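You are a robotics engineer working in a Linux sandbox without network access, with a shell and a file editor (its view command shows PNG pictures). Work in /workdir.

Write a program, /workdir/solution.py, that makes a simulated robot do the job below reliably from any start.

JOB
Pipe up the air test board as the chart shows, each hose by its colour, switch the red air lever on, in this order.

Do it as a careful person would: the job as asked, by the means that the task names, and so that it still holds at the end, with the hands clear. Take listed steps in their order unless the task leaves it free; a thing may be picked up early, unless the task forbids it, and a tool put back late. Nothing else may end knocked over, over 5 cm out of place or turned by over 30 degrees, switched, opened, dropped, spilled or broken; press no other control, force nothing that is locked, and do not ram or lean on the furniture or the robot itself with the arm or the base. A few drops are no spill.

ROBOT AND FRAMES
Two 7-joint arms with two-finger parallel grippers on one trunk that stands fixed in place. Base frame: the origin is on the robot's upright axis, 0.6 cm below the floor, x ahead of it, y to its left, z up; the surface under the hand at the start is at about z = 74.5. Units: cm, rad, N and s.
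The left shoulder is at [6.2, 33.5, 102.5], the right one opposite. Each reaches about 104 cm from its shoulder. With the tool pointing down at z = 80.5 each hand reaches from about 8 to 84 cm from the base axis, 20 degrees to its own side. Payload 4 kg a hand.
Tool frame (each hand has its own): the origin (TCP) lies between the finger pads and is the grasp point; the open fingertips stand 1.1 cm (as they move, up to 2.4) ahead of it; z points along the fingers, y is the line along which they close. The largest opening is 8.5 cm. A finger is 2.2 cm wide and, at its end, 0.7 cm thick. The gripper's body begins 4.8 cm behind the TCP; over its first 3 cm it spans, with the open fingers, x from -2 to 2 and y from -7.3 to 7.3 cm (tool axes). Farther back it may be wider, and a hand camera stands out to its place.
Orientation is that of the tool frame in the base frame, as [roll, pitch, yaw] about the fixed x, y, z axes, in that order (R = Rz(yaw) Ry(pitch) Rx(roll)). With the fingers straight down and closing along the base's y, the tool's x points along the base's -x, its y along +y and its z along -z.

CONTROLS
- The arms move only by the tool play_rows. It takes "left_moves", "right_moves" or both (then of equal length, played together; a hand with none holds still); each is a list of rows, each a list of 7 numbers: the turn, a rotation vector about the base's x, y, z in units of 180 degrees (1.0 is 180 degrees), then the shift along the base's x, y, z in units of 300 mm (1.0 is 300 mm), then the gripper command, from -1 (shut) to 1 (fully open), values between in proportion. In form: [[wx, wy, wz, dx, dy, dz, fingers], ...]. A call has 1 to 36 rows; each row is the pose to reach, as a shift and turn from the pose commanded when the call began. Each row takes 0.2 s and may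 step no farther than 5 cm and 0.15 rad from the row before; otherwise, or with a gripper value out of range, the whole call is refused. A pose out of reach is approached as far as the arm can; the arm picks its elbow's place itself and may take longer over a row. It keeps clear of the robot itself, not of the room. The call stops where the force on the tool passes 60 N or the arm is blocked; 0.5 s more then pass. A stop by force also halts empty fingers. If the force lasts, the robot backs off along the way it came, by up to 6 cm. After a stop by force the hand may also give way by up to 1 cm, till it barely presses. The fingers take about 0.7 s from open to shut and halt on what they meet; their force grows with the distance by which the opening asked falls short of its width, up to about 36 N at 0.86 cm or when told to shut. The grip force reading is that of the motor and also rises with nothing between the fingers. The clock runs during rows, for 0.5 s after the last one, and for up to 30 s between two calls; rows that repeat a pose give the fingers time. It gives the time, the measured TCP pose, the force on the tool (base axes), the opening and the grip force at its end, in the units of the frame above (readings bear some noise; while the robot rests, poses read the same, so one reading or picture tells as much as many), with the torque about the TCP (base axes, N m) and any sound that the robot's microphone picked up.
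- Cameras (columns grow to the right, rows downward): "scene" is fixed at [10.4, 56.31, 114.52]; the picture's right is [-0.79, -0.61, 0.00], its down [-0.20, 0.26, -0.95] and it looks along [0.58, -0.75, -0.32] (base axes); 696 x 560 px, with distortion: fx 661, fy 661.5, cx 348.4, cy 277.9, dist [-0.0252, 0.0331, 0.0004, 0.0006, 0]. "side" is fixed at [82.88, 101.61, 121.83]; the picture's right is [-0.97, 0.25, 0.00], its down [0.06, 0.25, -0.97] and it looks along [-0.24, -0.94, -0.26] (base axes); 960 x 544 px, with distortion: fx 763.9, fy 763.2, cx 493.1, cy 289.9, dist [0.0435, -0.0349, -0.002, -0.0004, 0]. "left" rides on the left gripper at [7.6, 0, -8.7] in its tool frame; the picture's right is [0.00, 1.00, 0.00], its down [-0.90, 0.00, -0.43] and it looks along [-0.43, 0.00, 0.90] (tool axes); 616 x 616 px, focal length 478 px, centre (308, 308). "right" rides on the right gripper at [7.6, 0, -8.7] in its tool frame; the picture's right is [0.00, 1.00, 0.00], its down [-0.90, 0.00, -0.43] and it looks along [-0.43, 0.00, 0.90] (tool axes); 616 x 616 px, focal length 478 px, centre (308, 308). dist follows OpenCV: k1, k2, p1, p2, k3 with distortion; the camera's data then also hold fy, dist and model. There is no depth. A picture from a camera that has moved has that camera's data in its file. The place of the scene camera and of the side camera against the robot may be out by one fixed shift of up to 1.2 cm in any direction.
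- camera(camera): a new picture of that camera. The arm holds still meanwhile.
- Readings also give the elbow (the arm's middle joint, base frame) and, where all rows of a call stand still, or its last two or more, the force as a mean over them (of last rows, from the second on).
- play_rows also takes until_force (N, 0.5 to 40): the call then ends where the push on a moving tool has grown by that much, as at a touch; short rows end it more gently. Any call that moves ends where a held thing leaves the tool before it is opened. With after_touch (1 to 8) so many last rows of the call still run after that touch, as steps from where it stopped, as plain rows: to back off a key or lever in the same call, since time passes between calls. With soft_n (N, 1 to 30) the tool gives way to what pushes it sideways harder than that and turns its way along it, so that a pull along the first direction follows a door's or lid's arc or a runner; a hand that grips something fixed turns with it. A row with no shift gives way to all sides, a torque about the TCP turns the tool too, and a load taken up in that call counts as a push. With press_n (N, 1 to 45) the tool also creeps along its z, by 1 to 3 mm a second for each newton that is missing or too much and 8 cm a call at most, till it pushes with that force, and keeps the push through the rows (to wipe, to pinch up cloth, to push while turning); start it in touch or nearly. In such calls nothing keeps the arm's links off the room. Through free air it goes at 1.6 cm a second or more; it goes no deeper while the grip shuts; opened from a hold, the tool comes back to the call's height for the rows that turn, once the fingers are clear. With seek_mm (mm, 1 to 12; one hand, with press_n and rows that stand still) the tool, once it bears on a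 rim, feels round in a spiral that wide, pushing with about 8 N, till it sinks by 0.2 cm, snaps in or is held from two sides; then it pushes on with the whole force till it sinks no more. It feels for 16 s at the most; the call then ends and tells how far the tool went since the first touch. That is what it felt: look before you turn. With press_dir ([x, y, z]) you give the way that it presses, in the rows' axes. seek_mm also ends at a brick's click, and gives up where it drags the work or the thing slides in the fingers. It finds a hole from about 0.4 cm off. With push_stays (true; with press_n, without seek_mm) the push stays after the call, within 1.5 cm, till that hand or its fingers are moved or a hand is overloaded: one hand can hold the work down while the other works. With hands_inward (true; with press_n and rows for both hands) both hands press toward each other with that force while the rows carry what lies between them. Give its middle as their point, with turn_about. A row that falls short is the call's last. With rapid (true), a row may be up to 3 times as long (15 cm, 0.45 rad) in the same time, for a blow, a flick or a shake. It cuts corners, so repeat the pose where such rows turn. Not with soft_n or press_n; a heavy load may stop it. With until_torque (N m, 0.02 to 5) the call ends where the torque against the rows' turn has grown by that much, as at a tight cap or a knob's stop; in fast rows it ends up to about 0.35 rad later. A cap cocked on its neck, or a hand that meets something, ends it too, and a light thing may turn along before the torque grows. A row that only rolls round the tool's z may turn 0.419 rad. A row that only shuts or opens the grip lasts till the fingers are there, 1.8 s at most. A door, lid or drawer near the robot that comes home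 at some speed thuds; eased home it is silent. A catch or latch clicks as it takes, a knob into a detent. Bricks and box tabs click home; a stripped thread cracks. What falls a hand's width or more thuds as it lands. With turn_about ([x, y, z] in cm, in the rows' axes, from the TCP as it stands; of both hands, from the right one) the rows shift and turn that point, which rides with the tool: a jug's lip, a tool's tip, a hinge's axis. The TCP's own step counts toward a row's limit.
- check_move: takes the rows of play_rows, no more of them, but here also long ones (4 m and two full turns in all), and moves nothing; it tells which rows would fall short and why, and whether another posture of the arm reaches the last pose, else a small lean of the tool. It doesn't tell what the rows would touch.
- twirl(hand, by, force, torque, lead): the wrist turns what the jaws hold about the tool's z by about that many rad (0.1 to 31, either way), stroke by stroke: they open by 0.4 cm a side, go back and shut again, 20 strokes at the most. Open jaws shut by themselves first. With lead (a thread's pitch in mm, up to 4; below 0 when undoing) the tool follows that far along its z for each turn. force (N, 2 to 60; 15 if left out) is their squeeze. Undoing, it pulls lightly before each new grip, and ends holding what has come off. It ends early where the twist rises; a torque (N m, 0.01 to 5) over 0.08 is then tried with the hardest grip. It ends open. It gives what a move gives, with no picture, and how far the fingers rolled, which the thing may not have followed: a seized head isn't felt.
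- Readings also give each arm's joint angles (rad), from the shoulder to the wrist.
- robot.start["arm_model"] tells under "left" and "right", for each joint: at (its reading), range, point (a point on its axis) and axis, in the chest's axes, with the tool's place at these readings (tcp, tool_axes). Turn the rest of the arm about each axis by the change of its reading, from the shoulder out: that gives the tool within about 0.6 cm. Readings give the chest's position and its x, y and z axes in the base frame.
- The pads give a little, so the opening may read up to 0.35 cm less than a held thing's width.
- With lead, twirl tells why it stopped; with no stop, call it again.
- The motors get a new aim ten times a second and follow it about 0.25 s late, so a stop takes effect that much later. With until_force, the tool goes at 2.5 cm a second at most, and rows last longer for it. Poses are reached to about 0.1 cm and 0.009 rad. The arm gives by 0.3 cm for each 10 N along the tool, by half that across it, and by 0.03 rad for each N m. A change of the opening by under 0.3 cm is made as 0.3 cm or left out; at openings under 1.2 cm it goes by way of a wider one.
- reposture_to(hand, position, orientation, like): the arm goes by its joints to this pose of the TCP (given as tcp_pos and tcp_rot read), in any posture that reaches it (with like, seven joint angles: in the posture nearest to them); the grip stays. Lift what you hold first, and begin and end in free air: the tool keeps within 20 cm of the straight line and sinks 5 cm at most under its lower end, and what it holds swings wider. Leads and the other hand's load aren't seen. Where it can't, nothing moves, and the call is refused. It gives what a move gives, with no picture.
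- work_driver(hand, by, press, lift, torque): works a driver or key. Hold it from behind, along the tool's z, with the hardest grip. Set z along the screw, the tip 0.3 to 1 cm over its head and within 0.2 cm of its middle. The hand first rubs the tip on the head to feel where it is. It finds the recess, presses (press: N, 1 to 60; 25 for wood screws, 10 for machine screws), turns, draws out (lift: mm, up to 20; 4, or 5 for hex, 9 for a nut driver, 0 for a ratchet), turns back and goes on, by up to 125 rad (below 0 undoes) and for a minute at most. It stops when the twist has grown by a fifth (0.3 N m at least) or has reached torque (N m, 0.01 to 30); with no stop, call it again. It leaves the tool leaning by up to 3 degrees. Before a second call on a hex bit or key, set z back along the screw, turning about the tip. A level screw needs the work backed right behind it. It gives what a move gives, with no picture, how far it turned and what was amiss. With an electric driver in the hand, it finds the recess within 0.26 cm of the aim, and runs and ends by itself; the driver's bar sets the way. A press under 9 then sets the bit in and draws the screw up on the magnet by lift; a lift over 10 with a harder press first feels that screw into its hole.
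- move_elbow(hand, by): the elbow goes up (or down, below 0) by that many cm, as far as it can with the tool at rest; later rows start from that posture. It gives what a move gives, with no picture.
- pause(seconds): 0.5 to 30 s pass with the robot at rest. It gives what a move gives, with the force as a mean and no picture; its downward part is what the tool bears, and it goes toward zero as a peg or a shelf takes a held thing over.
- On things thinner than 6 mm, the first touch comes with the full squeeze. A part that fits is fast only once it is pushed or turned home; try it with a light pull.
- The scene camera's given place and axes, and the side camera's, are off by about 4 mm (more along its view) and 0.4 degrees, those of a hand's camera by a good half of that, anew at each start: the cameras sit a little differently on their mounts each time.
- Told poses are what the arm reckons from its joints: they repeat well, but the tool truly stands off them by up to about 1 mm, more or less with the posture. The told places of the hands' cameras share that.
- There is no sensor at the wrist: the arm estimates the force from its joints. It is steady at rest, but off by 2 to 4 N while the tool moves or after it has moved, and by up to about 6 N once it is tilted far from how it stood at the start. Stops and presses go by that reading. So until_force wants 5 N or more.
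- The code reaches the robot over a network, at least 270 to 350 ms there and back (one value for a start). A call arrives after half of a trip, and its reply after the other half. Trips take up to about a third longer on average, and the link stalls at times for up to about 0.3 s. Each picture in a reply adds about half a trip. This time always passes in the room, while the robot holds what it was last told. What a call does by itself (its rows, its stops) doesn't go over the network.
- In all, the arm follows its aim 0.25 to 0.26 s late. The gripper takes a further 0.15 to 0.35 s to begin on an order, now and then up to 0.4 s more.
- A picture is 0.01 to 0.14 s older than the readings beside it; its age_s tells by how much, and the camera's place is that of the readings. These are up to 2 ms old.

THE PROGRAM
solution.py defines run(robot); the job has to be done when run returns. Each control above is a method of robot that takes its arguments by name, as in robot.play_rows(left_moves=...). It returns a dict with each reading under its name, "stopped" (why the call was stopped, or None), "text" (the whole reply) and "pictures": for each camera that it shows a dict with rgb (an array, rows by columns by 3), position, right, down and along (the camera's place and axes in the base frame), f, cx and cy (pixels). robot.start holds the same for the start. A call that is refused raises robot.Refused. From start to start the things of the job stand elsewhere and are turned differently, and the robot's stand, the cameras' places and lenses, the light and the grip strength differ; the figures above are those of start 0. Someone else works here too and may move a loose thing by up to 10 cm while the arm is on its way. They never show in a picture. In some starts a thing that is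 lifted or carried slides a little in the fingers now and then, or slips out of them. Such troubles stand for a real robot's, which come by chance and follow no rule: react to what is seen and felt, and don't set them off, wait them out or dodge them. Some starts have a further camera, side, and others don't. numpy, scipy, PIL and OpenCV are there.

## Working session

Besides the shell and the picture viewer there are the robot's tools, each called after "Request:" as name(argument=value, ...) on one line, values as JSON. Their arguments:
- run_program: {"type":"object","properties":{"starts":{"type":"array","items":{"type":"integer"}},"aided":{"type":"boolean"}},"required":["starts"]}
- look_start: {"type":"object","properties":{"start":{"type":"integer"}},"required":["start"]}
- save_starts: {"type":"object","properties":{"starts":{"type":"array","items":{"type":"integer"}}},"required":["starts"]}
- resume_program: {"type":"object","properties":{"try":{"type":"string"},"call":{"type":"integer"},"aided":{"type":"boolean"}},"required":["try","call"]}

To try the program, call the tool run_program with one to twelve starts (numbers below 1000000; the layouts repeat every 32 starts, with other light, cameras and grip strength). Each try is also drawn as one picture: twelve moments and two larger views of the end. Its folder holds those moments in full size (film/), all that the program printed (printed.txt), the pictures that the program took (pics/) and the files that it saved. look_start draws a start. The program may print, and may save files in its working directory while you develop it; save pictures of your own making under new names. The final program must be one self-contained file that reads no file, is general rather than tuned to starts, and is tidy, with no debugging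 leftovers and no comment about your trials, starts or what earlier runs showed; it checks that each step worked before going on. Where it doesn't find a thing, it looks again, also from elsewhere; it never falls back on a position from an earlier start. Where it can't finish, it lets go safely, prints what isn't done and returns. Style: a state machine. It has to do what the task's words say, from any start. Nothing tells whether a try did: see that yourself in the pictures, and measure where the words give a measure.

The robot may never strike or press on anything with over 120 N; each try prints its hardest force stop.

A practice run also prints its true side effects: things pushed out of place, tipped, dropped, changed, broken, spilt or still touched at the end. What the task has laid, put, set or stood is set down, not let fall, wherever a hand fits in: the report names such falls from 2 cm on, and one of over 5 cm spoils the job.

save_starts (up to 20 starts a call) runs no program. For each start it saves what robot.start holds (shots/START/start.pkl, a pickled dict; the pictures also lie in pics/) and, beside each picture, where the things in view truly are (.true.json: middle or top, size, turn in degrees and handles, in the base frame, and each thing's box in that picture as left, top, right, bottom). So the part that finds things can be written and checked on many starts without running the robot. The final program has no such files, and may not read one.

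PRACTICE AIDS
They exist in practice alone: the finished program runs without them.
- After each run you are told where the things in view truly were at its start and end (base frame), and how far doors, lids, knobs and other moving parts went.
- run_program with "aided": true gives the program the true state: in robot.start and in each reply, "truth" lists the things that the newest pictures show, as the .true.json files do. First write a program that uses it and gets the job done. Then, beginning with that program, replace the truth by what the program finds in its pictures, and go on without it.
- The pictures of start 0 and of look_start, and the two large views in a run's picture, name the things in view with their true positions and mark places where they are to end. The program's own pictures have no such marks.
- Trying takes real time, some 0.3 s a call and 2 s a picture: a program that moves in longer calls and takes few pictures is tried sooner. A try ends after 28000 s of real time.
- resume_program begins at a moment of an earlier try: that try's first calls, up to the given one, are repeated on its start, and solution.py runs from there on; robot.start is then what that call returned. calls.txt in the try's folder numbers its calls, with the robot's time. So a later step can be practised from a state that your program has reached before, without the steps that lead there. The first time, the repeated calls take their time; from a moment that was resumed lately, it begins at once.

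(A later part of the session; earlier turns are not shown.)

Request:
run_program(starts=[0,19], aided=true)

```text
start 0: the program ran to its end; ended at 675 s after 305 calls; force stops 0; side effects: none; picture: runs/012_start0/film.png
truly, at the start (base frame, cm): yellow hose middle [66.0, 4.0, 75.0]; yellow hose plug middle [57.0, 6.8, 75.2], turned -90.0 degrees; yellow hose plug middle [57.0, 1.2, 75.2], turned -90.0 degrees; blue hose middle [53.2, 11.3, 75.2]; blue hose plug middle [44.6, 14.2, 75.2], turned -96.0 degrees; blue hose plug middle [44.0, 8.7, 75.2], turned -96.0 degrees; green hose middle [61.4, 13.7, 75.0]; green hose plug middle [53.5, 18.6, 75.2], turned -105.0 degrees; green hose plug middle [52.0, 13.2, 75.2], turned -105.0 degrees; red hose middle [70.4, -40.5, 75.0]; red hose plug middle [61.0, -39.8, 75.2], turned -77.0 degrees; red hose plug middle [62.3, -45.3, 75.2], turned -77.0 degrees; black hose middle [61.9, -56.1, 75.0]; black hose plug middle [55.0, -49.7, 75.2], turned -116.0 degrees; black hose plug middle [52.6, -54.7, 75.2], turned -116.0 degrees; red air lever middle [63.8, -8.2, 80.6], turned to 0.0 degrees (shut 0.0, open 90.0)
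truly, at the end (base frame, cm): yellow hose middle [58.1, -15.7, 88.7]; yellow hose plug middle [61.8, -11.8, 80.0], turned -162.0 degrees; yellow hose plug middle [53.3, -18.0, 80.0], turned -123.0 degrees; blue hose middle [62.3, -12.0, 88.1]; blue hose plug middle [69.6, -14.7, 80.0], turned -180.0 degrees; blue hose plug middle [54.0, -9.2, 80.0], turned 146.0 degrees; green hose middle [57.3, -19.3, 88.5]; green hose plug middle [53.6, -13.6, 80.0], turned -34.0 degrees; green hose plug middle [60.8, -25.3, 80.0], turned -31.0 degrees; red hose middle [70.4, -40.5, 75.0]; red hose plug middle [61.0, -39.8, 75.2], turned -77.0 degrees; red hose plug middle [62.3, -45.3, 75.2], turned -77.0 degrees; black hose middle [61.9, -56.1, 75.0]; black hose plug middle [55.0, -49.7, 75.2], turned -116.0 degrees; black hose plug middle [52.6, -54.7, 75.2], turned -116.0 degrees; red air lever middle [63.8, -8.2, 80.6], turned to 0.0 degrees (shut 0.0, open 90.0)
truly, parts that move: red air lever turns from 0 (shut) to 90 (open) degrees: 0 at the start, 0 to 0 on the way, 0 at the end
  #50 REFUSED reposture_to it found no way there; nothing moved
seat P [ 0.01 -0.01  0.03] 0.93
seat AIR [-0.02 -0.    0.02] 0.83
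  #128 REFUSED reposture_to it found no way there; nothing moved
#146 blue take: the free plug has shifted
  #152 REFUSED reposture_to it found no way there; nothing moved
seat A [-0.01 -0.02 -0.28] 0.9
seat R1 [-0.01  0.   -0.21] 0.9
  #230 REFUSED reposture_to it found no way there; nothing moved
#270 green withdraw: the left hand fell short of its aim
#303 green no plug of the green hose is in sight STOP
piped 2 air False

start 19: the program ran to its end; ended at 331 s after 150 calls; force stops 0; side effects: ab blue hose b is still touched; picture: runs/012_start19/film.png
truly, at the start (base frame, cm): yellow hose middle [48.0, 12.5, 74.5]; yellow hose plug middle [42.7, 12.8, 74.0], turned -110.0 degrees; yellow hose plug middle [40.8, 7.5, 74.0], turned -110.0 degrees; blue hose middle [56.3, 30.6, 73.8]; blue hose plug middle [47.1, 28.7, 74.0], turned -61.0 degrees; blue hose plug middle [49.9, 23.8, 74.0], turned -61.0 degrees; green hose middle [55.5, 46.6, 73.8]; green hose plug middle [46.8, 43.1, 74.0], turned -51.0 degrees; green hose plug middle [50.3, 38.8, 74.0], turned -51.0 degrees; red hose middle [53.8, -17.7, 74.7]; red hose plug middle [44.2, -16.7, 74.0], turned -70.0 degrees; red hose plug middle [46.1, -22.0, 74.0], turned -70.0 degrees; black hose middle [54.3, -37.7, 73.8]; black hose plug middle [47.6, -31.1, 74.0], turned -117.0 degrees; black hose plug middle [45.0, -36.1, 74.0], turned -117.0 degrees; red air lever middle [62.3, 7.8, 79.4], turned to 0.0 degrees (shut 0.0, open 90.0)
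truly, at the end (base frame, cm): yellow hose middle [58.2, 2.3, 86.1]; yellow hose plug middle [60.6, 4.1, 78.7], turned -115.0 degrees; yellow hose plug middle [52.7, -2.9, 78.7], turned -132.0 degrees; blue hose middle [36.0, -6.9, 99.1]; blue hose plug middle [40.8, -4.3, 88.1], turned 124.0 degrees; blue hose plug middle [38.0, 3.1, 104.6], turned 159.0 degrees; green hose middle [55.5, 46.6, 73.8]; green hose plug middle [46.8, 43.1, 74.0], turned -51.0 degrees; green hose plug middle [50.3, 38.8, 74.0], turned -51.0 degrees; red hose middle [53.8, -17.7, 74.7]; red hose plug middle [44.2, -16.7, 74.0], turned -70.0 degrees; red hose plug middle [46.1, -22.0, 74.0], turned -70.0 degrees; black hose middle [54.3, -37.7, 73.8]; black hose plug middle [47.6, -31.1, 74.0], turned -117.0 degrees; black hose plug middle [45.0, -36.1, 74.0], turned -117.0 degrees; red air lever middle [62.3, 7.8, 79.4], turned to 0.0 degrees (shut 0.0, open 90.0)
truly, parts that move: red air lever turns from 0 (shut) to 90 (open) degrees: 0 at the start, 0 to 0 on the way, 0 at the end
  #15 REFUSED reposture_to it found no way there; nothing moved
  #51 REFUSED reposture_to it found no way there; nothing moved
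#61 yellow hold_out: the free plug does not show
  #67 REFUSED reposture_to it found no way there; nothing moved
seat P [0.01 0.01 0.02] 0.91
seat AIR [ 0.07 -0.    0.03] 0.79
#133 blue hold_out: the free plug does not show
#148 blue the free plug does not show STOP
piped 1 air False
```

```bash
cd /workdir && cat build.sh && wc -l src/*.py && cat src/a_head.py src/b_view.py
```

```text
cd /workdir; cat src/*.py > core.py
if [ -n "$1" ]; then cat core.py dbg.py $1 > solution.py; else cp core.py solution.py; fi
python3 -c "import ast;ast.parse(open('solution.py').read())"
  106 src/a_head.py
  143 src/b_view.py
  145 src/c_board.py
  147 src/d_plug.py
  172 src/e_arms.py
   73 src/f_grips.py
  379 src/g_job.py
 1165 total
"""Pipe up the air test board as its chart shows, then switch the air lever on.

For each hose one hand lifts a plug off the table, the other hand takes the
plug that then hangs free, and the first hand takes its plug anew, so that both
are held upright. The left hand plugs into the nearer port, the right hand into
the farther one. Units are cm, N and degrees; joint angles are in rad.
"""
from collections import namedtuple
from itertools import permutations

import cv2
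import numpy as np
from scipy import ndimage
from scipy.optimize import least_squares, linear_sum_assignment
from scipy.spatial.transform import Rotation

HANDS = ("left", "right")
OTHER = {"left": "right", "right": "left"}
OUTWARD = {"left": 1, "right": -1}
COLOURS = ("yellow", "blue", "green", "red", "black")
UP = np.array([0.0, 0.0, 1.0])
ROUGH_TABLE_Z = 74.5

# The board's frame: origin in the mouth of port P, x toward the chart, y left.
PORTS = {"A": (0, 8.8), "B": (0, 4.4), "P": (0, 0), "C": (0, -4.4), "D": (0, -8.8),
         "AIR": (8, 6.8), "J1": (8, -6.8), "J2": (8, -11.2), "R1": (16, 4.5), "R2": (16, -9.5)}
PORT_HEIGHT = 4.6
RING_RADII = (0.53, 0.85)
PLATE = ((-3.4, 19.4), (-16, 16), (-PORT_HEIGHT, -3.4))
BLOCKS = (((-1.8, 1.8), (-12.3, 12.3), (-3.4, 0)), ((6, 10.1), (-13, -3.4), (-3.4, 0)),
          ((6, 10), (5.1, 14.2), (-3.4, 0)), ((14, 18), (-11.2, 10.1), (-3.4, 0)),
          ((7, 13.6), (9.8, 11.2), (0, 2.3)))
LEVER_PIVOT = (8, 10.5, 0)
CHART_FOOT, CHART_SLOPE = (26, 0, -PORT_HEIGHT), 60

# A plug, measured from its middle toward its steel tip.
TIP, SHOULDER, HEEL, NECK = 2.2, 0.8, -1.75, -2.2
PLUG_RADIUS, NECK_RADIUS, HOSE_RADIUS = 0.72, 0.48, 0.31


class Setback(Exception):
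    """A step did not have the result that it should have."""


# ---------------------------------------------------------------- geometry

Plug = namedtuple("Plug", "middle axis")


class Pose(namedtuple("Pose", "p R")):
    """A frame: its origin, and its axes as the columns of a matrix."""

    def to_base(self, points):
        return np.asarray(points, float) @ self.R.T + self.p

    def to_local(self, points):
        return (np.asarray(points, float) - self.p) @ self.R

    def shifted(self, by):
        return Pose(self.p + by, self.R)


def unit(vector):
    return np.asarray(vector, float) / np.linalg.norm(vector)


def square_to(vector, axis):
    """The direction of the part of `vector` that is square to `axis`."""
    return unit(vector - (vector @ axis) * axis)


def turn(axis, degrees):
    return Rotation.from_rotvec(np.radians(degrees) * np.asarray(axis, float)).as_matrix()


def level(heading):
    """The level direction that lies `heading` degrees left of straight ahead."""
    return turn(UP, heading)[:, 0]


def heading_of(vector):
    return np.degrees(np.arctan2(vector[1], vector[0]))


def wrapped(degrees):
    return (degrees + 180) % 360 - 180


def angle_between(a, b):
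    return np.degrees(np.arccos(np.clip(a @ b, -1, 1)))


def rotation_between(start, end):
    return Rotation.from_matrix(end @ start.T).as_rotvec()


def tool_axes(heading, tilt):
    """Fingers raised by `tilt` from straight down toward `heading`, camera on top."""
    return turn(UP, heading) @ turn([0, -1, 0], tilt) @ np.diag([1.0, -1.0, -1.0])


def grid(*ranges):
    """All points that combine the given coordinates, one point a row."""
    return np.stack(np.meshgrid(*ranges, indexing="ij"), -1).reshape(-1, len(ranges)).astype(float)


# ---------------------------------------------------------------- pictures

CAMERA_PLACE = np.array([7.6, 0.0, -8.7])
CAMERA_SIGHT = np.array([-0.433, 0.0, 0.901])
LOOK_DOWN = 25.7  # the tool's tilt at which its camera looks straight down


def viewpoint(target, distance, heading, tilt):
    """The tool pose from which the hand's camera has `target` in mid picture."""
    axes = tool_axes(heading, tilt)
    return Pose(np.asarray(target, float) - axes @ (CAMERA_PLACE + distance * CAMERA_SIGHT), axes)


def fingertip_reach(opening):
    """How far the fingertips stand ahead of the TCP; they swing on an arc."""
    return np.sqrt(5.7 ** 2 - (opening / 2 - 0.6) ** 2) - 3.3


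def gripper_parts(opening):
    """Corner points, in the tool frame, of convex parts that enclose a gripper."""
    gap, end = opening / 2, fingertip_reach(opening)
    parts = [grid((-2, 2), (-4, 4), (-4.8, -6.5))]
    for side in (-1, 1):
        parts.append(np.vstack([grid((-1.2, 1.2), (side * gap, side * (gap + 0.9)), (end,)),
                                grid((-1.2, 1.2), (side * gap, side * (gap + 1.5)), (end - 1.2, end - 3.8))]))
        parts.append(np.vstack([grid((-2, 2), (side * gap, side * (gap + 3.1)), (end - 3.7,)),
                                grid((-2, 2), (side * 0.5, side * 7.3), (-6.0,))]))
    return parts


def ramp(value, start, end):
    return np.clip((value - start) / (end - start), 0, 1)


def sample(image, pixels, outside=0.0):
    """Values of a one-channel image at (column, row) places."""
    return ndimage.map_coordinates(image, [pixels[..., 1], pixels[..., 0]], order=1, cval=outside)


def peaks(image, least, apart):
    """Row and column of the local maxima above `least`, the highest first."""
    places = np.argwhere((image >= ndimage.maximum_filter(image, apart)) & (image > least))
    kept = []
    for place in places[np.argsort(-image[tuple(places.T)])][:400]:
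        if not kept or np.abs(np.array(kept) - place).max(axis=1).min() > apart / 2:
            kept.append(place)
    return kept


class View:
    """A hand camera's picture, with its geometry and its colours."""

    def __init__(self, picture, hand, grippers, mount, cast=None):
        self.hand = hand
        self.rgb = picture["rgb"].astype(np.float32) + 4
        self.focal = picture["f"]
        self.centre = np.array([picture["cx"], picture["cy"]]) - 0.5
        self.told = Pose(np.array(picture["position"]),
                         np.array([picture["right"], picture["down"], picture["along"]]).T)
        self.remount(mount)
        self.clear = 1 - self.cover([pose.to_base(part) for pose, opening in grippers
                                     for part in gripper_parts(opening)], 4)
        smooth = cv2.GaussianBlur(self.rgb, (0, 0), 1.0)
        tint = np.log(smooth[..., ::2] / smooth[..., 1:2])
        self.cast = self.colour_cast(tint) if cast is None else cast
        self.red, self.blue = np.moveaxis(tint - self.cast, -1, 0)
        grey = (np.hypot(self.red, self.blue) < 0.12) & (self.clear > 0)
        self.light = smooth[..., 1] / np.percentile(smooth[..., 1][grey] if grey.any() else smooth, 60)

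    def colour_cast(self, tint):
        """The tint that grey things have in this picture."""
        tints, cast = tint[self.clear > 0][::7], np.zeros(2, np.float32)
        for spread in (0.3, 0.12):
            near = np.linalg.norm(tints - cast, axis=1) < spread
            cast = np.median(tints[near], axis=0) if near.any() else cast
        return cast

    def remount(self, mount):
        """Correct the told camera pose by a shift and a turn in its own axes."""
        self.eye = Pose(self.told.to_base(mount[:3]), self.told.R @ Rotation.from_rotvec(mount[3:]).as_matrix())

    def carry_along(self, then, now):
        """Make the view fit a thing that has since been moved from one pose to another."""
        self.eye = Pose(now.to_base(then.to_local(self.eye.p)), now.R @ then.R.T @ self.eye.R)

    def depth(self, points):
        return np.maximum((points - self.eye.p) @ self.eye.R[:, 2], 0.5)

    def project(self, points):
        return self.eye.to_local(points)[..., :2] * self.focal / self.depth(points)[..., None] + self.centre

    def at(self, image, points, outside=0.0):
        """Values of one of this view's images where the given points show."""
        return sample(image, self.project(points), outside)

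    def cover(self, solids, margin):
        """The mask of what convex solids, given by their corners, hide."""
        mask = np.zeros(self.rgb.shape[:2], np.uint8)
        for corners in solids:
            if self.depth(corners).max() > 1:
                cv2.fillConvexPoly(mask, cv2.convexHull(self.project(corners).astype(np.int32)), 1)
        return cv2.dilate(mask, np.ones((2 * margin + 1,) * 2, np.uint8)).astype(np.float32)

    def colour(self, name):
        """From 0 to 1, how much each pixel looks like a hose of that colour."""
        red, blue = self.red, self.blue
        if name == "blue":
            like = ramp(blue - red, 0.25, 0.65) * ramp(blue, 0.05, 0.2)
        elif name == "green":
            like = ramp(-red - blue, 0.3, 0.8) * ramp(-red, 0.1, 0.25) * ramp(-blue, 0.03, 0.15)
        elif name == "red":
            like = ramp(red, 0.3, 0.6) * ramp(red + blue, 0.1, 0.3)
        elif name == "yellow":
            like = ramp(-blue - red, 0.2, 0.45) * ramp(red, -0.02, 0.08)
        else:
            like = ramp(-self.light, -0.62, -0.46) * ramp(-np.hypot(red, blue), -0.36, -0.22)
        return (like * self.clear).astype(np.float32)


class Sheet:
    """A rectangle in the x-y plane of a frame, onto which pictures are laid out."""

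    def __init__(self, frame, x_range, y_range, step):
        xs, ys = np.arange(*x_range, step), np.arange(*y_range, step)
        self.step = step
        self.points = frame.to_base(grid(xs, ys, (0,))).reshape(len(xs), len(ys), 3)

    def annulus(self, inner, outer):
        """A filter that averages between two radii."""
        span = np.arange(-int(outer / self.step) - 1, int(outer / self.step) + 2)
        radius = np.hypot(*np.meshgrid(span, span)) * self.step
        weight = ramp(np.minimum(radius - inner, outer - radius), -self.step / 2, self.step / 2)
        return (weight / weight.sum()).astype(np.float32)

    def mean_between(self, image, inner, outer):
        return cv2.filter2D(image, -1, self.annulus(inner, outer))


def level_sheet(middle, half_width, step):
    span = (-half_width, half_width + step / 2)
    return Sheet(Pose(np.asarray(middle, float), np.eye(3)), span, span, step)
```

```bash
cd /workdir && cat src/c_board.py src/d_plug.py
```

```text
# ---------------------------------------------------------------- the board

BOARD_LAYOUT = np.array([complex(x, y) for x, y in PORTS.values()])
CHART_LAYOUT = np.array([complex(1.04 * x, 0.875 * y) for x, y in PORTS.values()])
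DISC_RADIUS = 1.35  # of a port as the chart draws it


def port_place(board, name):
    return board.to_base([*PORTS[name], 0])


def ring_response(view, sheet):
    """How much each place of a level sheet looks like the middle of a port's blue ring."""
    blue = view.at(np.clip(np.minimum(view.blue, view.blue - view.red), 0, 0.6) * view.clear, sheet.points)
    inner, outer = RING_RADII
    return sheet.mean_between(blue, inner, outer) - sheet.mean_between(blue, outer + 0.05, outer + 0.35)


def match_ports(places, layout, slack):
    """Lay the ports' layout over (x, y) places; gives its shift, and its turn and scale, as complex numbers."""
    seen = np.array([complex(*place[:2]) for place in places])
    best, match = 6.5, None
    for a, b in permutations(seen, 2):
        for c, d in ((layout[0], layout[4]), (layout[8], layout[9]), (layout[5], layout[7])):
            gain = (b - a) / (d - c)
            if abs(abs(gain) - 1) < slack:
                misses = np.abs((a + gain * (layout - c))[:, None] - seen).min(axis=1)
                score = ramp(-misses, -12 * slack, -3 * slack).sum()
                if score > best:
                    best, match = score, (a - gain * c, gain)
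    return match


def spot_board(view, around):
    """The board's rough frame from the pattern of its rings, or None."""
    sheet = level_sheet(around, 32, 0.12)
    rings = peaks(ring_response(view, sheet), 0.06, 19)[:24]
    match = match_ports([sheet.points[tuple(ring)] for ring in rings], BOARD_LAYOUT, 0.08)
    if match is None:
        return None
    origin, gain = match
    sight = np.array([origin.real, origin.imag, around[2]]) - view.eye.p
    return Pose(view.eye.p + sight / abs(gain), turn(UP, np.degrees(np.angle(gain))))


def find_ring(view, near, reach):
    """The middle of a ring that shows whole within `reach` of a place, or None."""
    sheet = level_sheet(near, reach + 1.3, 0.05)
    response = ring_response(view, sheet)
    response[np.linalg.norm(sheet.points - near, axis=-1) > reach] = 0
    if response.max() < 0.08:
        return None
    weight = np.maximum(response - 0.85 * response.max(), 0)
    middle = np.tensordot(weight, sheet.points, 2) / weight.sum(dtype=float)
    circle = np.array([level(heading) for heading in range(0, 360, 15)])
    blue = view.at(view.blue, middle + np.mean(RING_RADII) * circle)
    whole = blue.min() > 0.35 * np.median(blue) and view.at(view.clear, middle + 1.2 * circle).min() > 0.5
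    return middle if whole else None


def survey_board(views, board):
    """Fit the board's frame and both cameras' mounts to the rings seen in `views`."""
    def unpack(x):
        return Pose(board.p + x[:3], turn(UP, x[3]) @ board.R), {"left": x[4:10], "right": x[10:16]}

    def errors(x):
        frame, mounts = unpack(x)
        misses = []
        for view, (places, pixels) in zip(views, sightings):
            view.remount(mounts[view.hand])
            misses.append((view.project(frame.to_base(places)) - pixels).ravel())
        return np.concatenate(misses + [x[4:] / np.tile([0.2, 0.2, 0.3, 0.004, 0.004, 0.004], 2)])

    x = np.zeros(16)
    for reach in (1.8, 0.5):
        sightings = []
        for view in views:
            rings = {name: find_ring(view, port_place(unpack(x)[0], name), reach) for name in PORTS}
            names = [name for name in PORTS if rings[name] is not None]
            if len(names) < 3:
                raise Setback("too few of the board's ports show")
            sightings.append(([[*PORTS[name], 0] for name in names],
                              view.project(np.array([rings[name] for name in names]))))
        x = least_squares(errors, x, loss="soft_l1", x_scale="jac").x
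        misfit = np.median(np.abs(errors(x)))
    if misfit > 1.5:
        raise Setback("the views of the board disagree")
    return unpack(x)


def chart_frame(board):
    """The chart's frame: x up its face, y to the left."""
    return Pose(board.to_base(CHART_FOOT), board.R @ turn([0, -1, 0], CHART_SLOPE))


def fixtures(board):
    """Corner points of the blocks on the board and of the place where the chart stands."""
    return [board.to_base(grid(*block)) for block in BLOCKS] + [
        chart_frame(board).to_base(grid((0, 30), (-38, 38), (0,)))]


def find_discs(view, sheet):
    """The places, in cm on a sheet, of light discs that are ringed by something darker."""
    light = view.at(np.log(np.maximum(view.light, 0.3)), sheet.points)
    paper = cv2.morphologyEx(light, cv2.MORPH_CLOSE, np.ones((6, 6), np.uint8))
    ring = sheet.annulus(DISC_RADIUS, DISC_RADIUS + 0.35)
    ring[len(ring) // 2:] = ring[:, len(ring) // 2:] = 0
    lightest_quarter = np.max([cv2.filter2D(light, -1, np.rot90(ring, k) / ring.sum()) for k in range(4)], axis=0)
    response = sheet.mean_between(paper, 0, DISC_RADIUS - 0.2) - lightest_quarter
    return np.array(peaks(response, 0.08, 21)[:30]) * sheet.step


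def read_chart(view, board):
    """The two ports that each colour's line joins in the chart's plan of the board, or None."""
    sheet = Sheet(chart_frame(board), (-2, 26), (-32, 40), 0.1)
    discs = find_discs(view, sheet)
    match = match_ports(discs, CHART_LAYOUT, 0.15)
    if match is None:
        return None
    origin, gain = match
    inks = [view.at(view.colour(colour), sheet.points) for colour in COLOURS]
    spokes = np.array([[level(heading)[:2] * abs(gain) * (DISC_RADIUS + beyond) for beyond in (0.15, 0.3, 0.45)]
                       for heading in range(0, 360, 5)])
    lines = []
    for place in origin + gain * CHART_LAYOUT:
        misses = np.abs(discs @ [1, 1j] - place)
        if misses.min() > 1.5:
            return None
        around = (discs[np.argmin(misses)] + spokes)[..., ::-1] / sheet.step
        lines.append(np.repeat([sample(ink, around).mean(axis=1).max() for ink in inks], 2))
    ports, ends = linear_sum_assignment(lines, maximize=True)
    if np.array(lines)[ports, ends].min() < 0.3:
        return None
    return {colour: [name for name, end in zip(PORTS, ends) if COLOURS[end // 2] == colour] for colour in COLOURS}


def lever_angle(view, board):
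    """How far the red lever is turned from off (0) toward on (90), or None where it does not show."""
    angles = np.arange(-20, 111)
    top = grid(np.arange(1.0, 5.0, 0.25), np.arange(-0.6, 0.61, 0.2), (1.7,))
    red = view.colour("red")
    fits = np.array([view.at(red, board.to_base(LEVER_PIVOT + top @ turn(UP, angle).T)).mean() for angle in angles])
    return np.average(angles, weights=np.maximum(fits - 0.7 * fits.max(), 0)) if fits.max() > 0.6 else None


# ---------------------------------------------------------------- plugs

def plug_frame(plug, toward):
    """A frame in the plug's middle, with z along its axis and x on the side of `toward`."""
    x = square_to(toward, plug.axis)
    return Pose(plug.middle, np.column_stack([x, np.cross(plug.axis, x), plug.axis]))


def plug_outline(view, frame):
    """Points on the outline of a plug's body, in its frame, and the outline's normals in the picture."""
    circle = np.array([level(heading) for heading in range(0, 360, 15)])
    body = np.vstack([radius * circle + along * UP for along, radius in
                      ((SHOULDER, PLUG_RADIUS), (HEEL, PLUG_RADIUS), (NECK, NECK_RADIUS))])
    pixels = view.project(frame.to_base(body))
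    hull = cv2.convexHull(pixels.astype(np.float32), returnPoints=False).ravel()
    points, normals = [], []
    for a, b in zip(hull, np.roll(hull, -1)):
        normal = unit((pixels[b] - pixels[a])[::-1] * [1, -1])
        normal *= np.sign(normal @ (pixels[a] - pixels.mean(axis=0)))
        count = max(1, round(np.linalg.norm(body[b] - body[a]) / 0.18))
        points += [body[a] + (body[b] - body[a]) * (i + 0.5) / count for i in range(count)]
        normals += [normal] * count
    return np.array(points), np.array(normals)


def find_edges(view, like, pixels, normals, reach):
    """Where the colour `like` ends along each normal, and whether it clearly does."""
    steps = np.arange(-reach - 4, reach + 4.01, 0.5)
    lines = pixels[:, None] + steps[:, None] * normals[:, None]
    fall = ndimage.correlate1d(sample(like, lines), np.r_[np.ones(8), 0, -np.ones(8)] / 8, mode="nearest")
    rough = np.argmax(fall * (1 - 0.4 * (steps / (reach + 4)) ** 2), axis=1)
    slope = sum(ndimage.gaussian_filter1d(sample(view.rgb[..., k], lines), 1.6, order=1) ** 2 for k in range(3))
    slope = (slope * (np.abs(steps - steps[rough, None]) <= 2.5)) ** 2 + 1e-9
    edges = pixels + (slope @ steps / slope.sum(axis=1))[:, None] * normals
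    clear = sample(view.clear, edges + 3 * normals) > 0.9
    return edges, clear & (fall[np.arange(len(rough)), rough] > 0.45)


def fit_plug(views, colour, guess, slack=(3.0, 3.0, 3.0), lean=40.0, play=0.07):
    """Fit a plug's outline to pictures; also gives the share of the outline that is borne out.

    `slack` (along the base's axes) and `lean` tell how far off the guess may be,
    `play` how far an edge may lie from the outline and still count.
    """
    def placed(x):
        return Pose(start.p + x[:3], start.R @ Rotation.from_rotvec([x[3], x[4], 0]).as_matrix())

    def errors(x):
        frame = placed(x)
        misses = [np.sum((view.project(frame.to_base(points)) - edges) * normals, axis=1)
                  for view, (points, normals, edges) in zip(views, matches)]
        return np.concatenate(misses + [2 * x[:3] / slack, 2 * x[3:] / np.radians(lean)])

    start = plug_frame(guess, views[0].eye.p - guess.middle)
    likes = [view.colour(colour) for view in views]
    x = np.zeros(5)
    for reach in (0.6, 0.4, 0.25, 0.15, 0.12):
        matches, counts = [], []
        for view, like in zip(views, likes):
            points, normals = plug_outline(view, placed(x))
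            edges, found = find_edges(view, like, view.project(placed(x).to_base(points)), normals,
                                      reach * view.focal / view.depth(guess.middle))
            matches.append((points[found], normals[found], edges[found]))
            counts.append(len(points))
        x = least_squares(errors, x, loss="soft_l1" if reach > 0.3 else "cauchy", max_nfev=15).x
    misses = np.split(np.abs(errors(x)), np.cumsum([len(match[0]) for match in matches]))
    shares = [np.sum(miss < 0.8 + play * view.focal / view.depth(guess.middle)) / count
              for view, miss, count in zip(views, misses, counts)]
    return Plug(placed(x).p, placed(x).R[:, 2]), min(shares)


def thickness(like):
    """For each pixel of a colour, its distance from that colour's border; highlights are filled in."""
    mask = cv2.morphologyEx((like > 0.5).astype(np.uint8), cv2.MORPH_CLOSE, np.ones((3, 3), np.uint8))
    return cv2.distanceTransform(mask, cv2.DIST_L2, 5)


def find_free_plug(views, colour, expected, reach, lean, held):
    """The plug that several views show within `reach` and `lean` of an expected one, or None.

    The hose's other plug, at the place `held`, is passed over.
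    """
    def girth(points):
        radii = [view.at(image, points) * view.depth(points) / view.focal for view, image in zip(views, images)]
        return np.where(np.median(radii, axis=0) < 1.05, np.min(radii, axis=0), 0)

    images = [thickness(view.colour(colour)) for view in views]
    span = np.arange(-reach, reach, 0.3)
    places = (expected.middle + grid(span, span, span)).reshape(3 * (len(span),) + (3,))
    frame = plug_frame(expected, views[0].eye.p - expected.middle)
    swings = grid(np.arange(-lean, lean + 1, 10), np.arange(-lean, lean + 1, 10), (0,))
    axes = Rotation.from_rotvec(np.radians(swings[np.linalg.norm(swings, axis=1) <= lean])).apply(UP) @ frame.R.T
    best, found = 0.45, None
    for peak in peaks(girth(places) * (np.linalg.norm(places - held, axis=-1) > 3.5), 0.38, 9)[:5]:
        middles = places[tuple(peak)] + np.arange(-0.4, 1.5, 0.3)[:, None, None] * axes
        score = (sum(girth(middles + along * axes) for along in (-1.5, -1.0, -0.5, 0.0, 0.4))
                 + 2 * np.minimum(girth(middles - 3.0 * axes), 0.2) - 2 * girth(middles + 1.8 * axes))
        shift, swing = np.unravel_index(np.argmax(score), score.shape)
        plug, share = fit_plug(views, colour, Plug(middles[shift, swing], axes[swing]), play=0.15)
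        if share > best and angle_between(plug.axis, expected.axis) < lean:
            best, found = share, plug
    return found


def find_lying_plugs(view, colour, around, hidden):
    """The plugs of a colour that lie at the height of `around`, each after the merit of its match."""
    like = view.colour(colour) * (1 - hidden)
    sheet = level_sheet(around, 0.8 * view.depth(around), 0.1)
    radius = thickness(view.at(like, sheet.points)) * sheet.step
    body = grid(np.arange(-1.6, 0.61, 0.2), (-0.5, -0.25, 0, 0.25, 0.5), (0,))
    hose = grid((-2.5, -2.8, -3.1), (-0.1, 0.1), (0,))
    flanks = np.vstack([grid(np.arange(-1.6, 0.7, 0.3), (-1.0, 1.0), (0,)), grid((-2.5, -2.9), (-0.7, 0.7), (0,))])
    ahead = grid((1.15, 1.5, 2.0, 2.6), (-0.55, 0, 0.55), (0,))
    turns = Rotation.from_euler("z", np.arange(0, 360, 8), degrees=True).as_matrix()
    shifts = grid(np.arange(-0.3, 1.4, 0.2), (0,), (0,))
    found = []
    for peak in [peak for peak in peaks(radius, 0.5, 15) if radius[tuple(peak)] < 1.6][:12]:
        place = sheet.points[tuple(peak)]
        score = sum(weight * view.at(like, place + np.einsum("tij,spj->tspi", turns, shifts[:, None] + part)).mean(-1)
                    for part, weight in ((body, 0.7), (hose, 0.3), (flanks, -0.5), (ahead, -0.5)))
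        way, shift = np.unravel_index(np.argmax(score), score.shape)
        if score[way, shift] > 0.55:
            guess = Plug(place + turns[way] @ shifts[shift], turns[way][:, 0])
            plug, share = fit_plug([view], colour, guess, slack=(1, 1, 0.05), lean=8)
            found.append((share + score[way, shift], Plug(plug.middle, square_to(plug.axis, UP))))
    plugs = []
    for merit, plug in sorted(found, key=lambda entry: -entry[0]):
        if merit > 1.15 and all(np.linalg.norm(plug.middle - other.middle) > 1.3 for _, other in plugs):
            plugs.append((merit, plug))
    return plugs


def clutter_beside(view, plug):
    """From 0 to 1, how much lies where the fingers would come down beside a lying plug."""
    things = np.maximum(ramp(np.hypot(view.red, view.blue), 0.25, 0.4), view.colour("black"))
    places = grid((-0.3,), (-2.3, -1.9, -1.5, -1.1, 1.1, 1.5, 1.9, 2.3), np.arange(-1.8, 0.9, 0.3))
    return view.at(things, plug_frame(plug, UP).to_base(places)).mean()


def hose_side(view, colour, plug):
    """1 if a lying hose, followed away from this plug, comes back on the left; -1 if on the right."""
    like, frame = view.colour(colour), plug_frame(plug, UP)
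    left, right = (view.at(like, frame.to_base(grid((0,), side * np.arange(1.2, 9, 0.2), np.arange(-5, 3, 0.2)))).sum()
                   for side in (1, -1))
    return 1 if left > right else -1
```

```bash
cd /workdir && cat src/e_arms.py src/f_grips.py
```

```text
# ---------------------------------------------------------------- the arms

class Chain:
    """One arm's kinematics, used to choose its postures."""

    def __init__(self, start, hand):
        model = start["arm_model"][hand]
        chest = Pose(np.array(start["chest position"]), np.array(start["chest axes"]).T)
        self.zero = np.array(model["at"])
        self.low, self.high = np.array(model["range"]).T
        self.points = chest.to_base(model["point"])
        self.axes = np.array([unit(chest.R @ axis) for axis in model["axis"]])
        self.tool = Pose(chest.to_base(model["tcp"]), chest.R @ np.array(model["tool_axes"]).T)
        self.shoulder = self.points[1]
        self.hand_length = np.linalg.norm(self.tool.p - self.points[5])
        self.length = sum(np.linalg.norm(self.points[i + 2] - self.points[i]) for i in (1, 3))

    def bearing(self, point):
        return heading_of(point - self.shoulder)

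    def spare_reach(self, pose):
        """How much farther from the shoulder the wrist could be."""
        return self.length - np.linalg.norm(pose.to_base([0, 0, -self.hand_length]) - self.shoulder)

    def forward(self, joints):
        """The tool's pose and its Jacobian, with lengths in units of 30 cm."""
        turns = Rotation.from_rotvec(self.axes * (joints - self.zero)[:, None]).as_matrix()
        link, points, axes = Pose(np.zeros(3), np.eye(3)), [], []
        for point, axis, spin in zip(self.points, self.axes, turns):
            points.append(link.to_base(point))
            axes.append(link.R @ axis)
            link = Pose(points[-1] - link.R @ spin @ point, link.R @ spin)
        tool = Pose(link.to_base(self.tool.p), link.R @ self.tool.R)
        return tool, np.vstack([np.cross(axes, tool.p - np.array(points)).T / 30, np.array(axes).T])

    def posture(self, pose, wrist):
        """Joint angles for a pose, elbow up and wrist bent to the side `wrist` (1 or -1), or None."""
        if self.spare_reach(pose) < 2.5:
            return None
        rest = np.array([0, 0.6, 0, 1.6, 0, 0.9 * wrist, 0])
        pull = np.array([0.02, 0.05, 0.5, 0.05, 0.06, 0.03, 0.04])
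        low, high = self.low + 0.1, self.high - 0.1
        (low if wrist > 0 else high)[5] = 0.0
        for forearm, roll in ((0, 0), (-1, 2), (1, -2), (1.5, 0), (-1.5, 0)):
            joints = rest + [0, 0, 0, 0, forearm, 0, roll]
            for step in range(45):
                tool, jacobian = self.forward(joints)
                error = np.r_[(pose.p - tool.p) / 30, rotation_between(tool.R, pose.R)]
                eased = jacobian * (0.02 + ramp(np.minimum(joints - low, high - joints), 0, 0.3))
                inverse = eased.T @ np.linalg.inv(eased @ jacobian.T + 1e-3 * np.eye(6))
                drift = pull * (rest - joints) * (step < 25)
                change = drift + inverse @ (error - jacobian @ drift)
                joints = np.clip(joints + change / max(1, np.abs(change).max() / 0.4), low, high)
            if np.linalg.norm(error) < 0.01:
                return joints
        return None


class Rig:
    """The robot's two arms, grippers and hand cameras."""

    def __init__(self, robot):
        self.robot = robot
        self.reading = robot.start
        self.chains = {hand: Chain(robot.start, hand) for hand in HANDS}
        self.jaws = {hand: 1.0 for hand in HANDS}
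        self.mounts = {hand: np.zeros(6) for hand in HANDS}
        self.casts = {}

    def pose(self, hand):
        return Pose(np.array(self.reading[hand + "_tcp_pos"]),
                    Rotation.from_euler("xyz", self.reading[hand + "_tcp_rot"]).as_matrix())

    def force(self, hand):
        return np.array(self.reading[hand + "_contact_force"])

    def opening(self, hand):
        return self.reading[hand + "_opening"]

    def wrist_bend(self, hand):
        return self.reading[hand + "_joint angles"][5]

    def look(self, hand):
        picture = self.robot.camera(camera=hand)["pictures"][hand]
        grippers = [(self.pose(each), self.opening(each)) for each in HANDS]
        view = View(picture, hand, grippers, self.mounts[hand], self.casts.get(hand))
        self.casts[hand] = view.cast
        return view

    def wait(self, seconds):
        self.reading = self.robot.pause(seconds=seconds)

    def row(self, hand, spin=(0, 0, 0), shift=(0, 0, 0)):
        return [*(np.asarray(spin) / np.pi).tolist(), *(np.asarray(shift) / 30).tolist(), self.jaws[hand]]

    def play(self, rows, **options):
        """Play rows, given by hand; tells why they were stopped, if they were."""
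        self.reading = self.robot.play_rows(**{hand + "_moves": rows[hand] for hand in rows}, **options)
        return self.reading["stopped"]

    def grip(self, hand, opening):
        """Set the opening (0 grips hard) and give the opening that results."""
        self.jaws[hand] = float(np.clip(opening / 4.25 - 1, -1, 1))
        self.play({hand: [self.row(hand)] * 3})
        return self.opening(hand)

    def nudge(self, hand, shift, spin=np.zeros(3), step=0.4):
        """Shift and turn the hand's aim a little, whether or not the hand can follow."""
        count = int(np.clip(np.ceil(max(np.linalg.norm(shift) / step, np.linalg.norm(spin) / 0.05)), 1, 36))
        return self.play({hand: [self.row(hand, part * spin, part * shift) for part in np.arange(1, count + 1) / count]})

    def follow(self, ways, step=2.5, **options):
        """Lead hands through equally many poses each, on straight lines, and check that they arrive."""
        tracks = {hand: [self.pose(hand)] for hand in ways}
        for goals in zip(*ways.values()):
            legs = [(track, track[-1], goal.p - track[-1].p, rotation_between(track[-1].R, goal.R))
                    for track, goal in zip(tracks.values(), goals)]
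            count = int(1 + max(max(np.linalg.norm(shift) / step, np.linalg.norm(spin) / 0.11)
                                for _, _, shift, spin in legs))
            for track, start, shift, spin in legs:
                track += [Pose(start.p + part * shift, Rotation.from_rotvec(part * spin).as_matrix() @ start.R)
                          for part in np.arange(1, count + 1) / count]
        for first in range(0, max(map(len, tracks.values())) - 1, 36):
            stopped = self.play({hand: [self.row(hand, rotation_between(track[first].R, pose.R),
                                                 pose.p - track[first].p) for pose in track[first + 1:first + 37]]
                                 for hand, track in tracks.items()}, **options)
            if stopped:
                raise Setback(f"a move was stopped ({stopped})")
        for hand, way in ways.items():
            if not self.is_at(hand, way[-1]):
                raise Setback(f"the {hand} hand fell short of its aim")

    def move(self, hand, *poses, **options):
        self.follow({hand: poses}, **options)

    def turn_to(self, hand, pose):
        """Move on a straight line, turning the way round that the wrist allows."""
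        start, chain = self.pose(hand), self.chains[hand]
        first, last = (chain.bearing(each.p) + wrapped(heading_of(each.R[:, 1]) + 90 - chain.bearing(each.p))
                       for each in (start, pose))
        self.move(hand, Pose((start.p + pose.p) / 2, turn(UP, (last - first) / 2) @ start.R), pose)

    def is_at(self, hand, pose, within=0.7):
        now = self.pose(hand)
        return np.linalg.norm(pose.p - now.p) < within and np.linalg.norm(rotation_between(now.R, pose.R)) < 0.07

    def settle(self, hand, pose):
        """Take out what is left of the error after a move."""
        for _ in range(2):
            if not self.is_at(hand, pose, within=0.05):
                self.move(hand, pose)

    def reaches(self, hand, pose, wrist=1):
        return self.chains[hand].posture(pose, wrist) is not None

    def swing(self, hand, *choices, wrist=1):
        """Go through free air, by the joints, to the first of some poses that the arm can take."""
        for pose in choices:
            joints = self.chains[hand].posture(pose, wrist)
            if joints is None:
                continue
            try:
                self.reading = self.robot.reposture_to(
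                    hand=hand, position=pose.p.tolist(), like=joints.tolist(),
                    orientation=Rotation.from_matrix(pose.R).as_euler("xyz").tolist())
            except self.robot.Refused:
                self.move(hand, pose)
            if self.is_at(hand, pose):
                return
        raise Setback(f"a pose is out of the {hand} hand's reach")


# ---------------------------------------------------------------- gripping plugs

UPRIGHT_TILT = 57  # of a tool that holds a plug upright; the hose then passes its camera
# Balls that enclose a hand with its camera and wrist: middle in the tool frame, and radius.
HAND_BALLS = np.array([(0, 0, 0.5, 2.5), (0, -4, -5, 3), (0, 4, -5, 3), (0, 0, -11, 5), (8, 0, -10, 3),
                       (4, 0, -16, 5), (0, 0, -22, 5), (0, 0, -31, 6.5)])

# A held plug in the tool frame, and how far left of the tool's heading its hose bends.
Hold = namedtuple("Hold", "plug bend upright")


def top_grasp(plug, tilt):
    """The tool pose that takes a lying plug from above."""
    axes = tool_axes(heading_of(-plug.axis), tilt)
    depth = 1.9 + 0.012 * abs(tilt)
    return Pose(plug.middle - 0.5 * plug.axis - depth * axes[:, 2], axes)


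def side_grasp(plug, heading, back=0.0):
    """The tool pose that takes a hanging or standing plug from the side, or stands `back` from that."""
    ahead = square_to(level(heading), plug.axis)
    axes = np.column_stack([ahead, np.cross(ahead, plug.axis), -plug.axis]) @ tool_axes(0, UPRIGHT_TILT)
    return Pose(plug.middle - 1.05 * plug.axis - 1.2 * axes[:, 2] - back * ahead, axes)


def in_tool(plug, pose):
    """A plug in the frame of a tool that has shut on it, which centres it between the pads."""
    return Plug(pose.to_local(plug.middle) * [1, 0, 1], unit(plug.axis @ pose.R * [1, 0, 1]))


def upright_pose(hold, middle, heading):
    """The tool pose that has a held plug at `middle`, tip down."""
    axes = tool_axes(heading, np.degrees(np.arctan2(-hold.plug.axis[0], hold.plug.axis[2])))
    return Pose(middle - axes @ hold.plug.middle, axes)


def gap_between(one, other):
    """The room between two hands at these tool poses."""
    apart = np.linalg.norm(one.to_base(HAND_BALLS[:, :3])[:, None] - other.to_base(HAND_BALLS[:, :3]), axis=-1)
    return (apart - HAND_BALLS[:, 3:] - HAND_BALLS[:, 3]).min()


def lowest_point(pose):
    return (pose.to_base(HAND_BALLS[:, :3])[:, 2] - HAND_BALLS[:, 3]).min()


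def grips_plug(rig, hand):
    return rig.jaws[hand] == -1 and 1.1 < rig.opening(hand) < 1.65


def push_home(rig, hand, hold, port):
    """Push a held plug down into the port under it; tells whether it went home.

    The arm yields under the push, so its aim is led on to keep the plug straight and
    free of side force, and is brought back afterwards.
    """
    start = aim = rig.pose(hand)
    rest, step, home = rig.force(hand), 1.0, False
    for _ in range(24):
        shift = 0.035 * (rig.force(hand) - rest) * [1, 1, 0] - step * UP
        spin = 0.7 * rotation_between(rig.pose(hand).R, start.R)
        stopped = rig.nudge(hand, shift, spin, step=0.2)
        aim = rig.pose(hand) if stopped else Pose(aim.p + shift, Rotation.from_rotvec(spin).as_matrix() @ aim.R)
        depth = (port - rig.pose(hand).to_base(hold.plug.middle + TIP * hold.plug.axis))[2]
        push = (rig.force(hand) - rest)[2]
        home = "snap" in str(rig.reading.get("heard"))
        if home or stopped or push > (52 if depth > 0.35 else 24) or depth > 2.2:
            break
        step = 0.4
    rig.nudge(hand, rig.pose(hand).p - 0.1 * UP - aim.p, rotation_between(aim.R, rig.pose(hand).R))
    return home
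```

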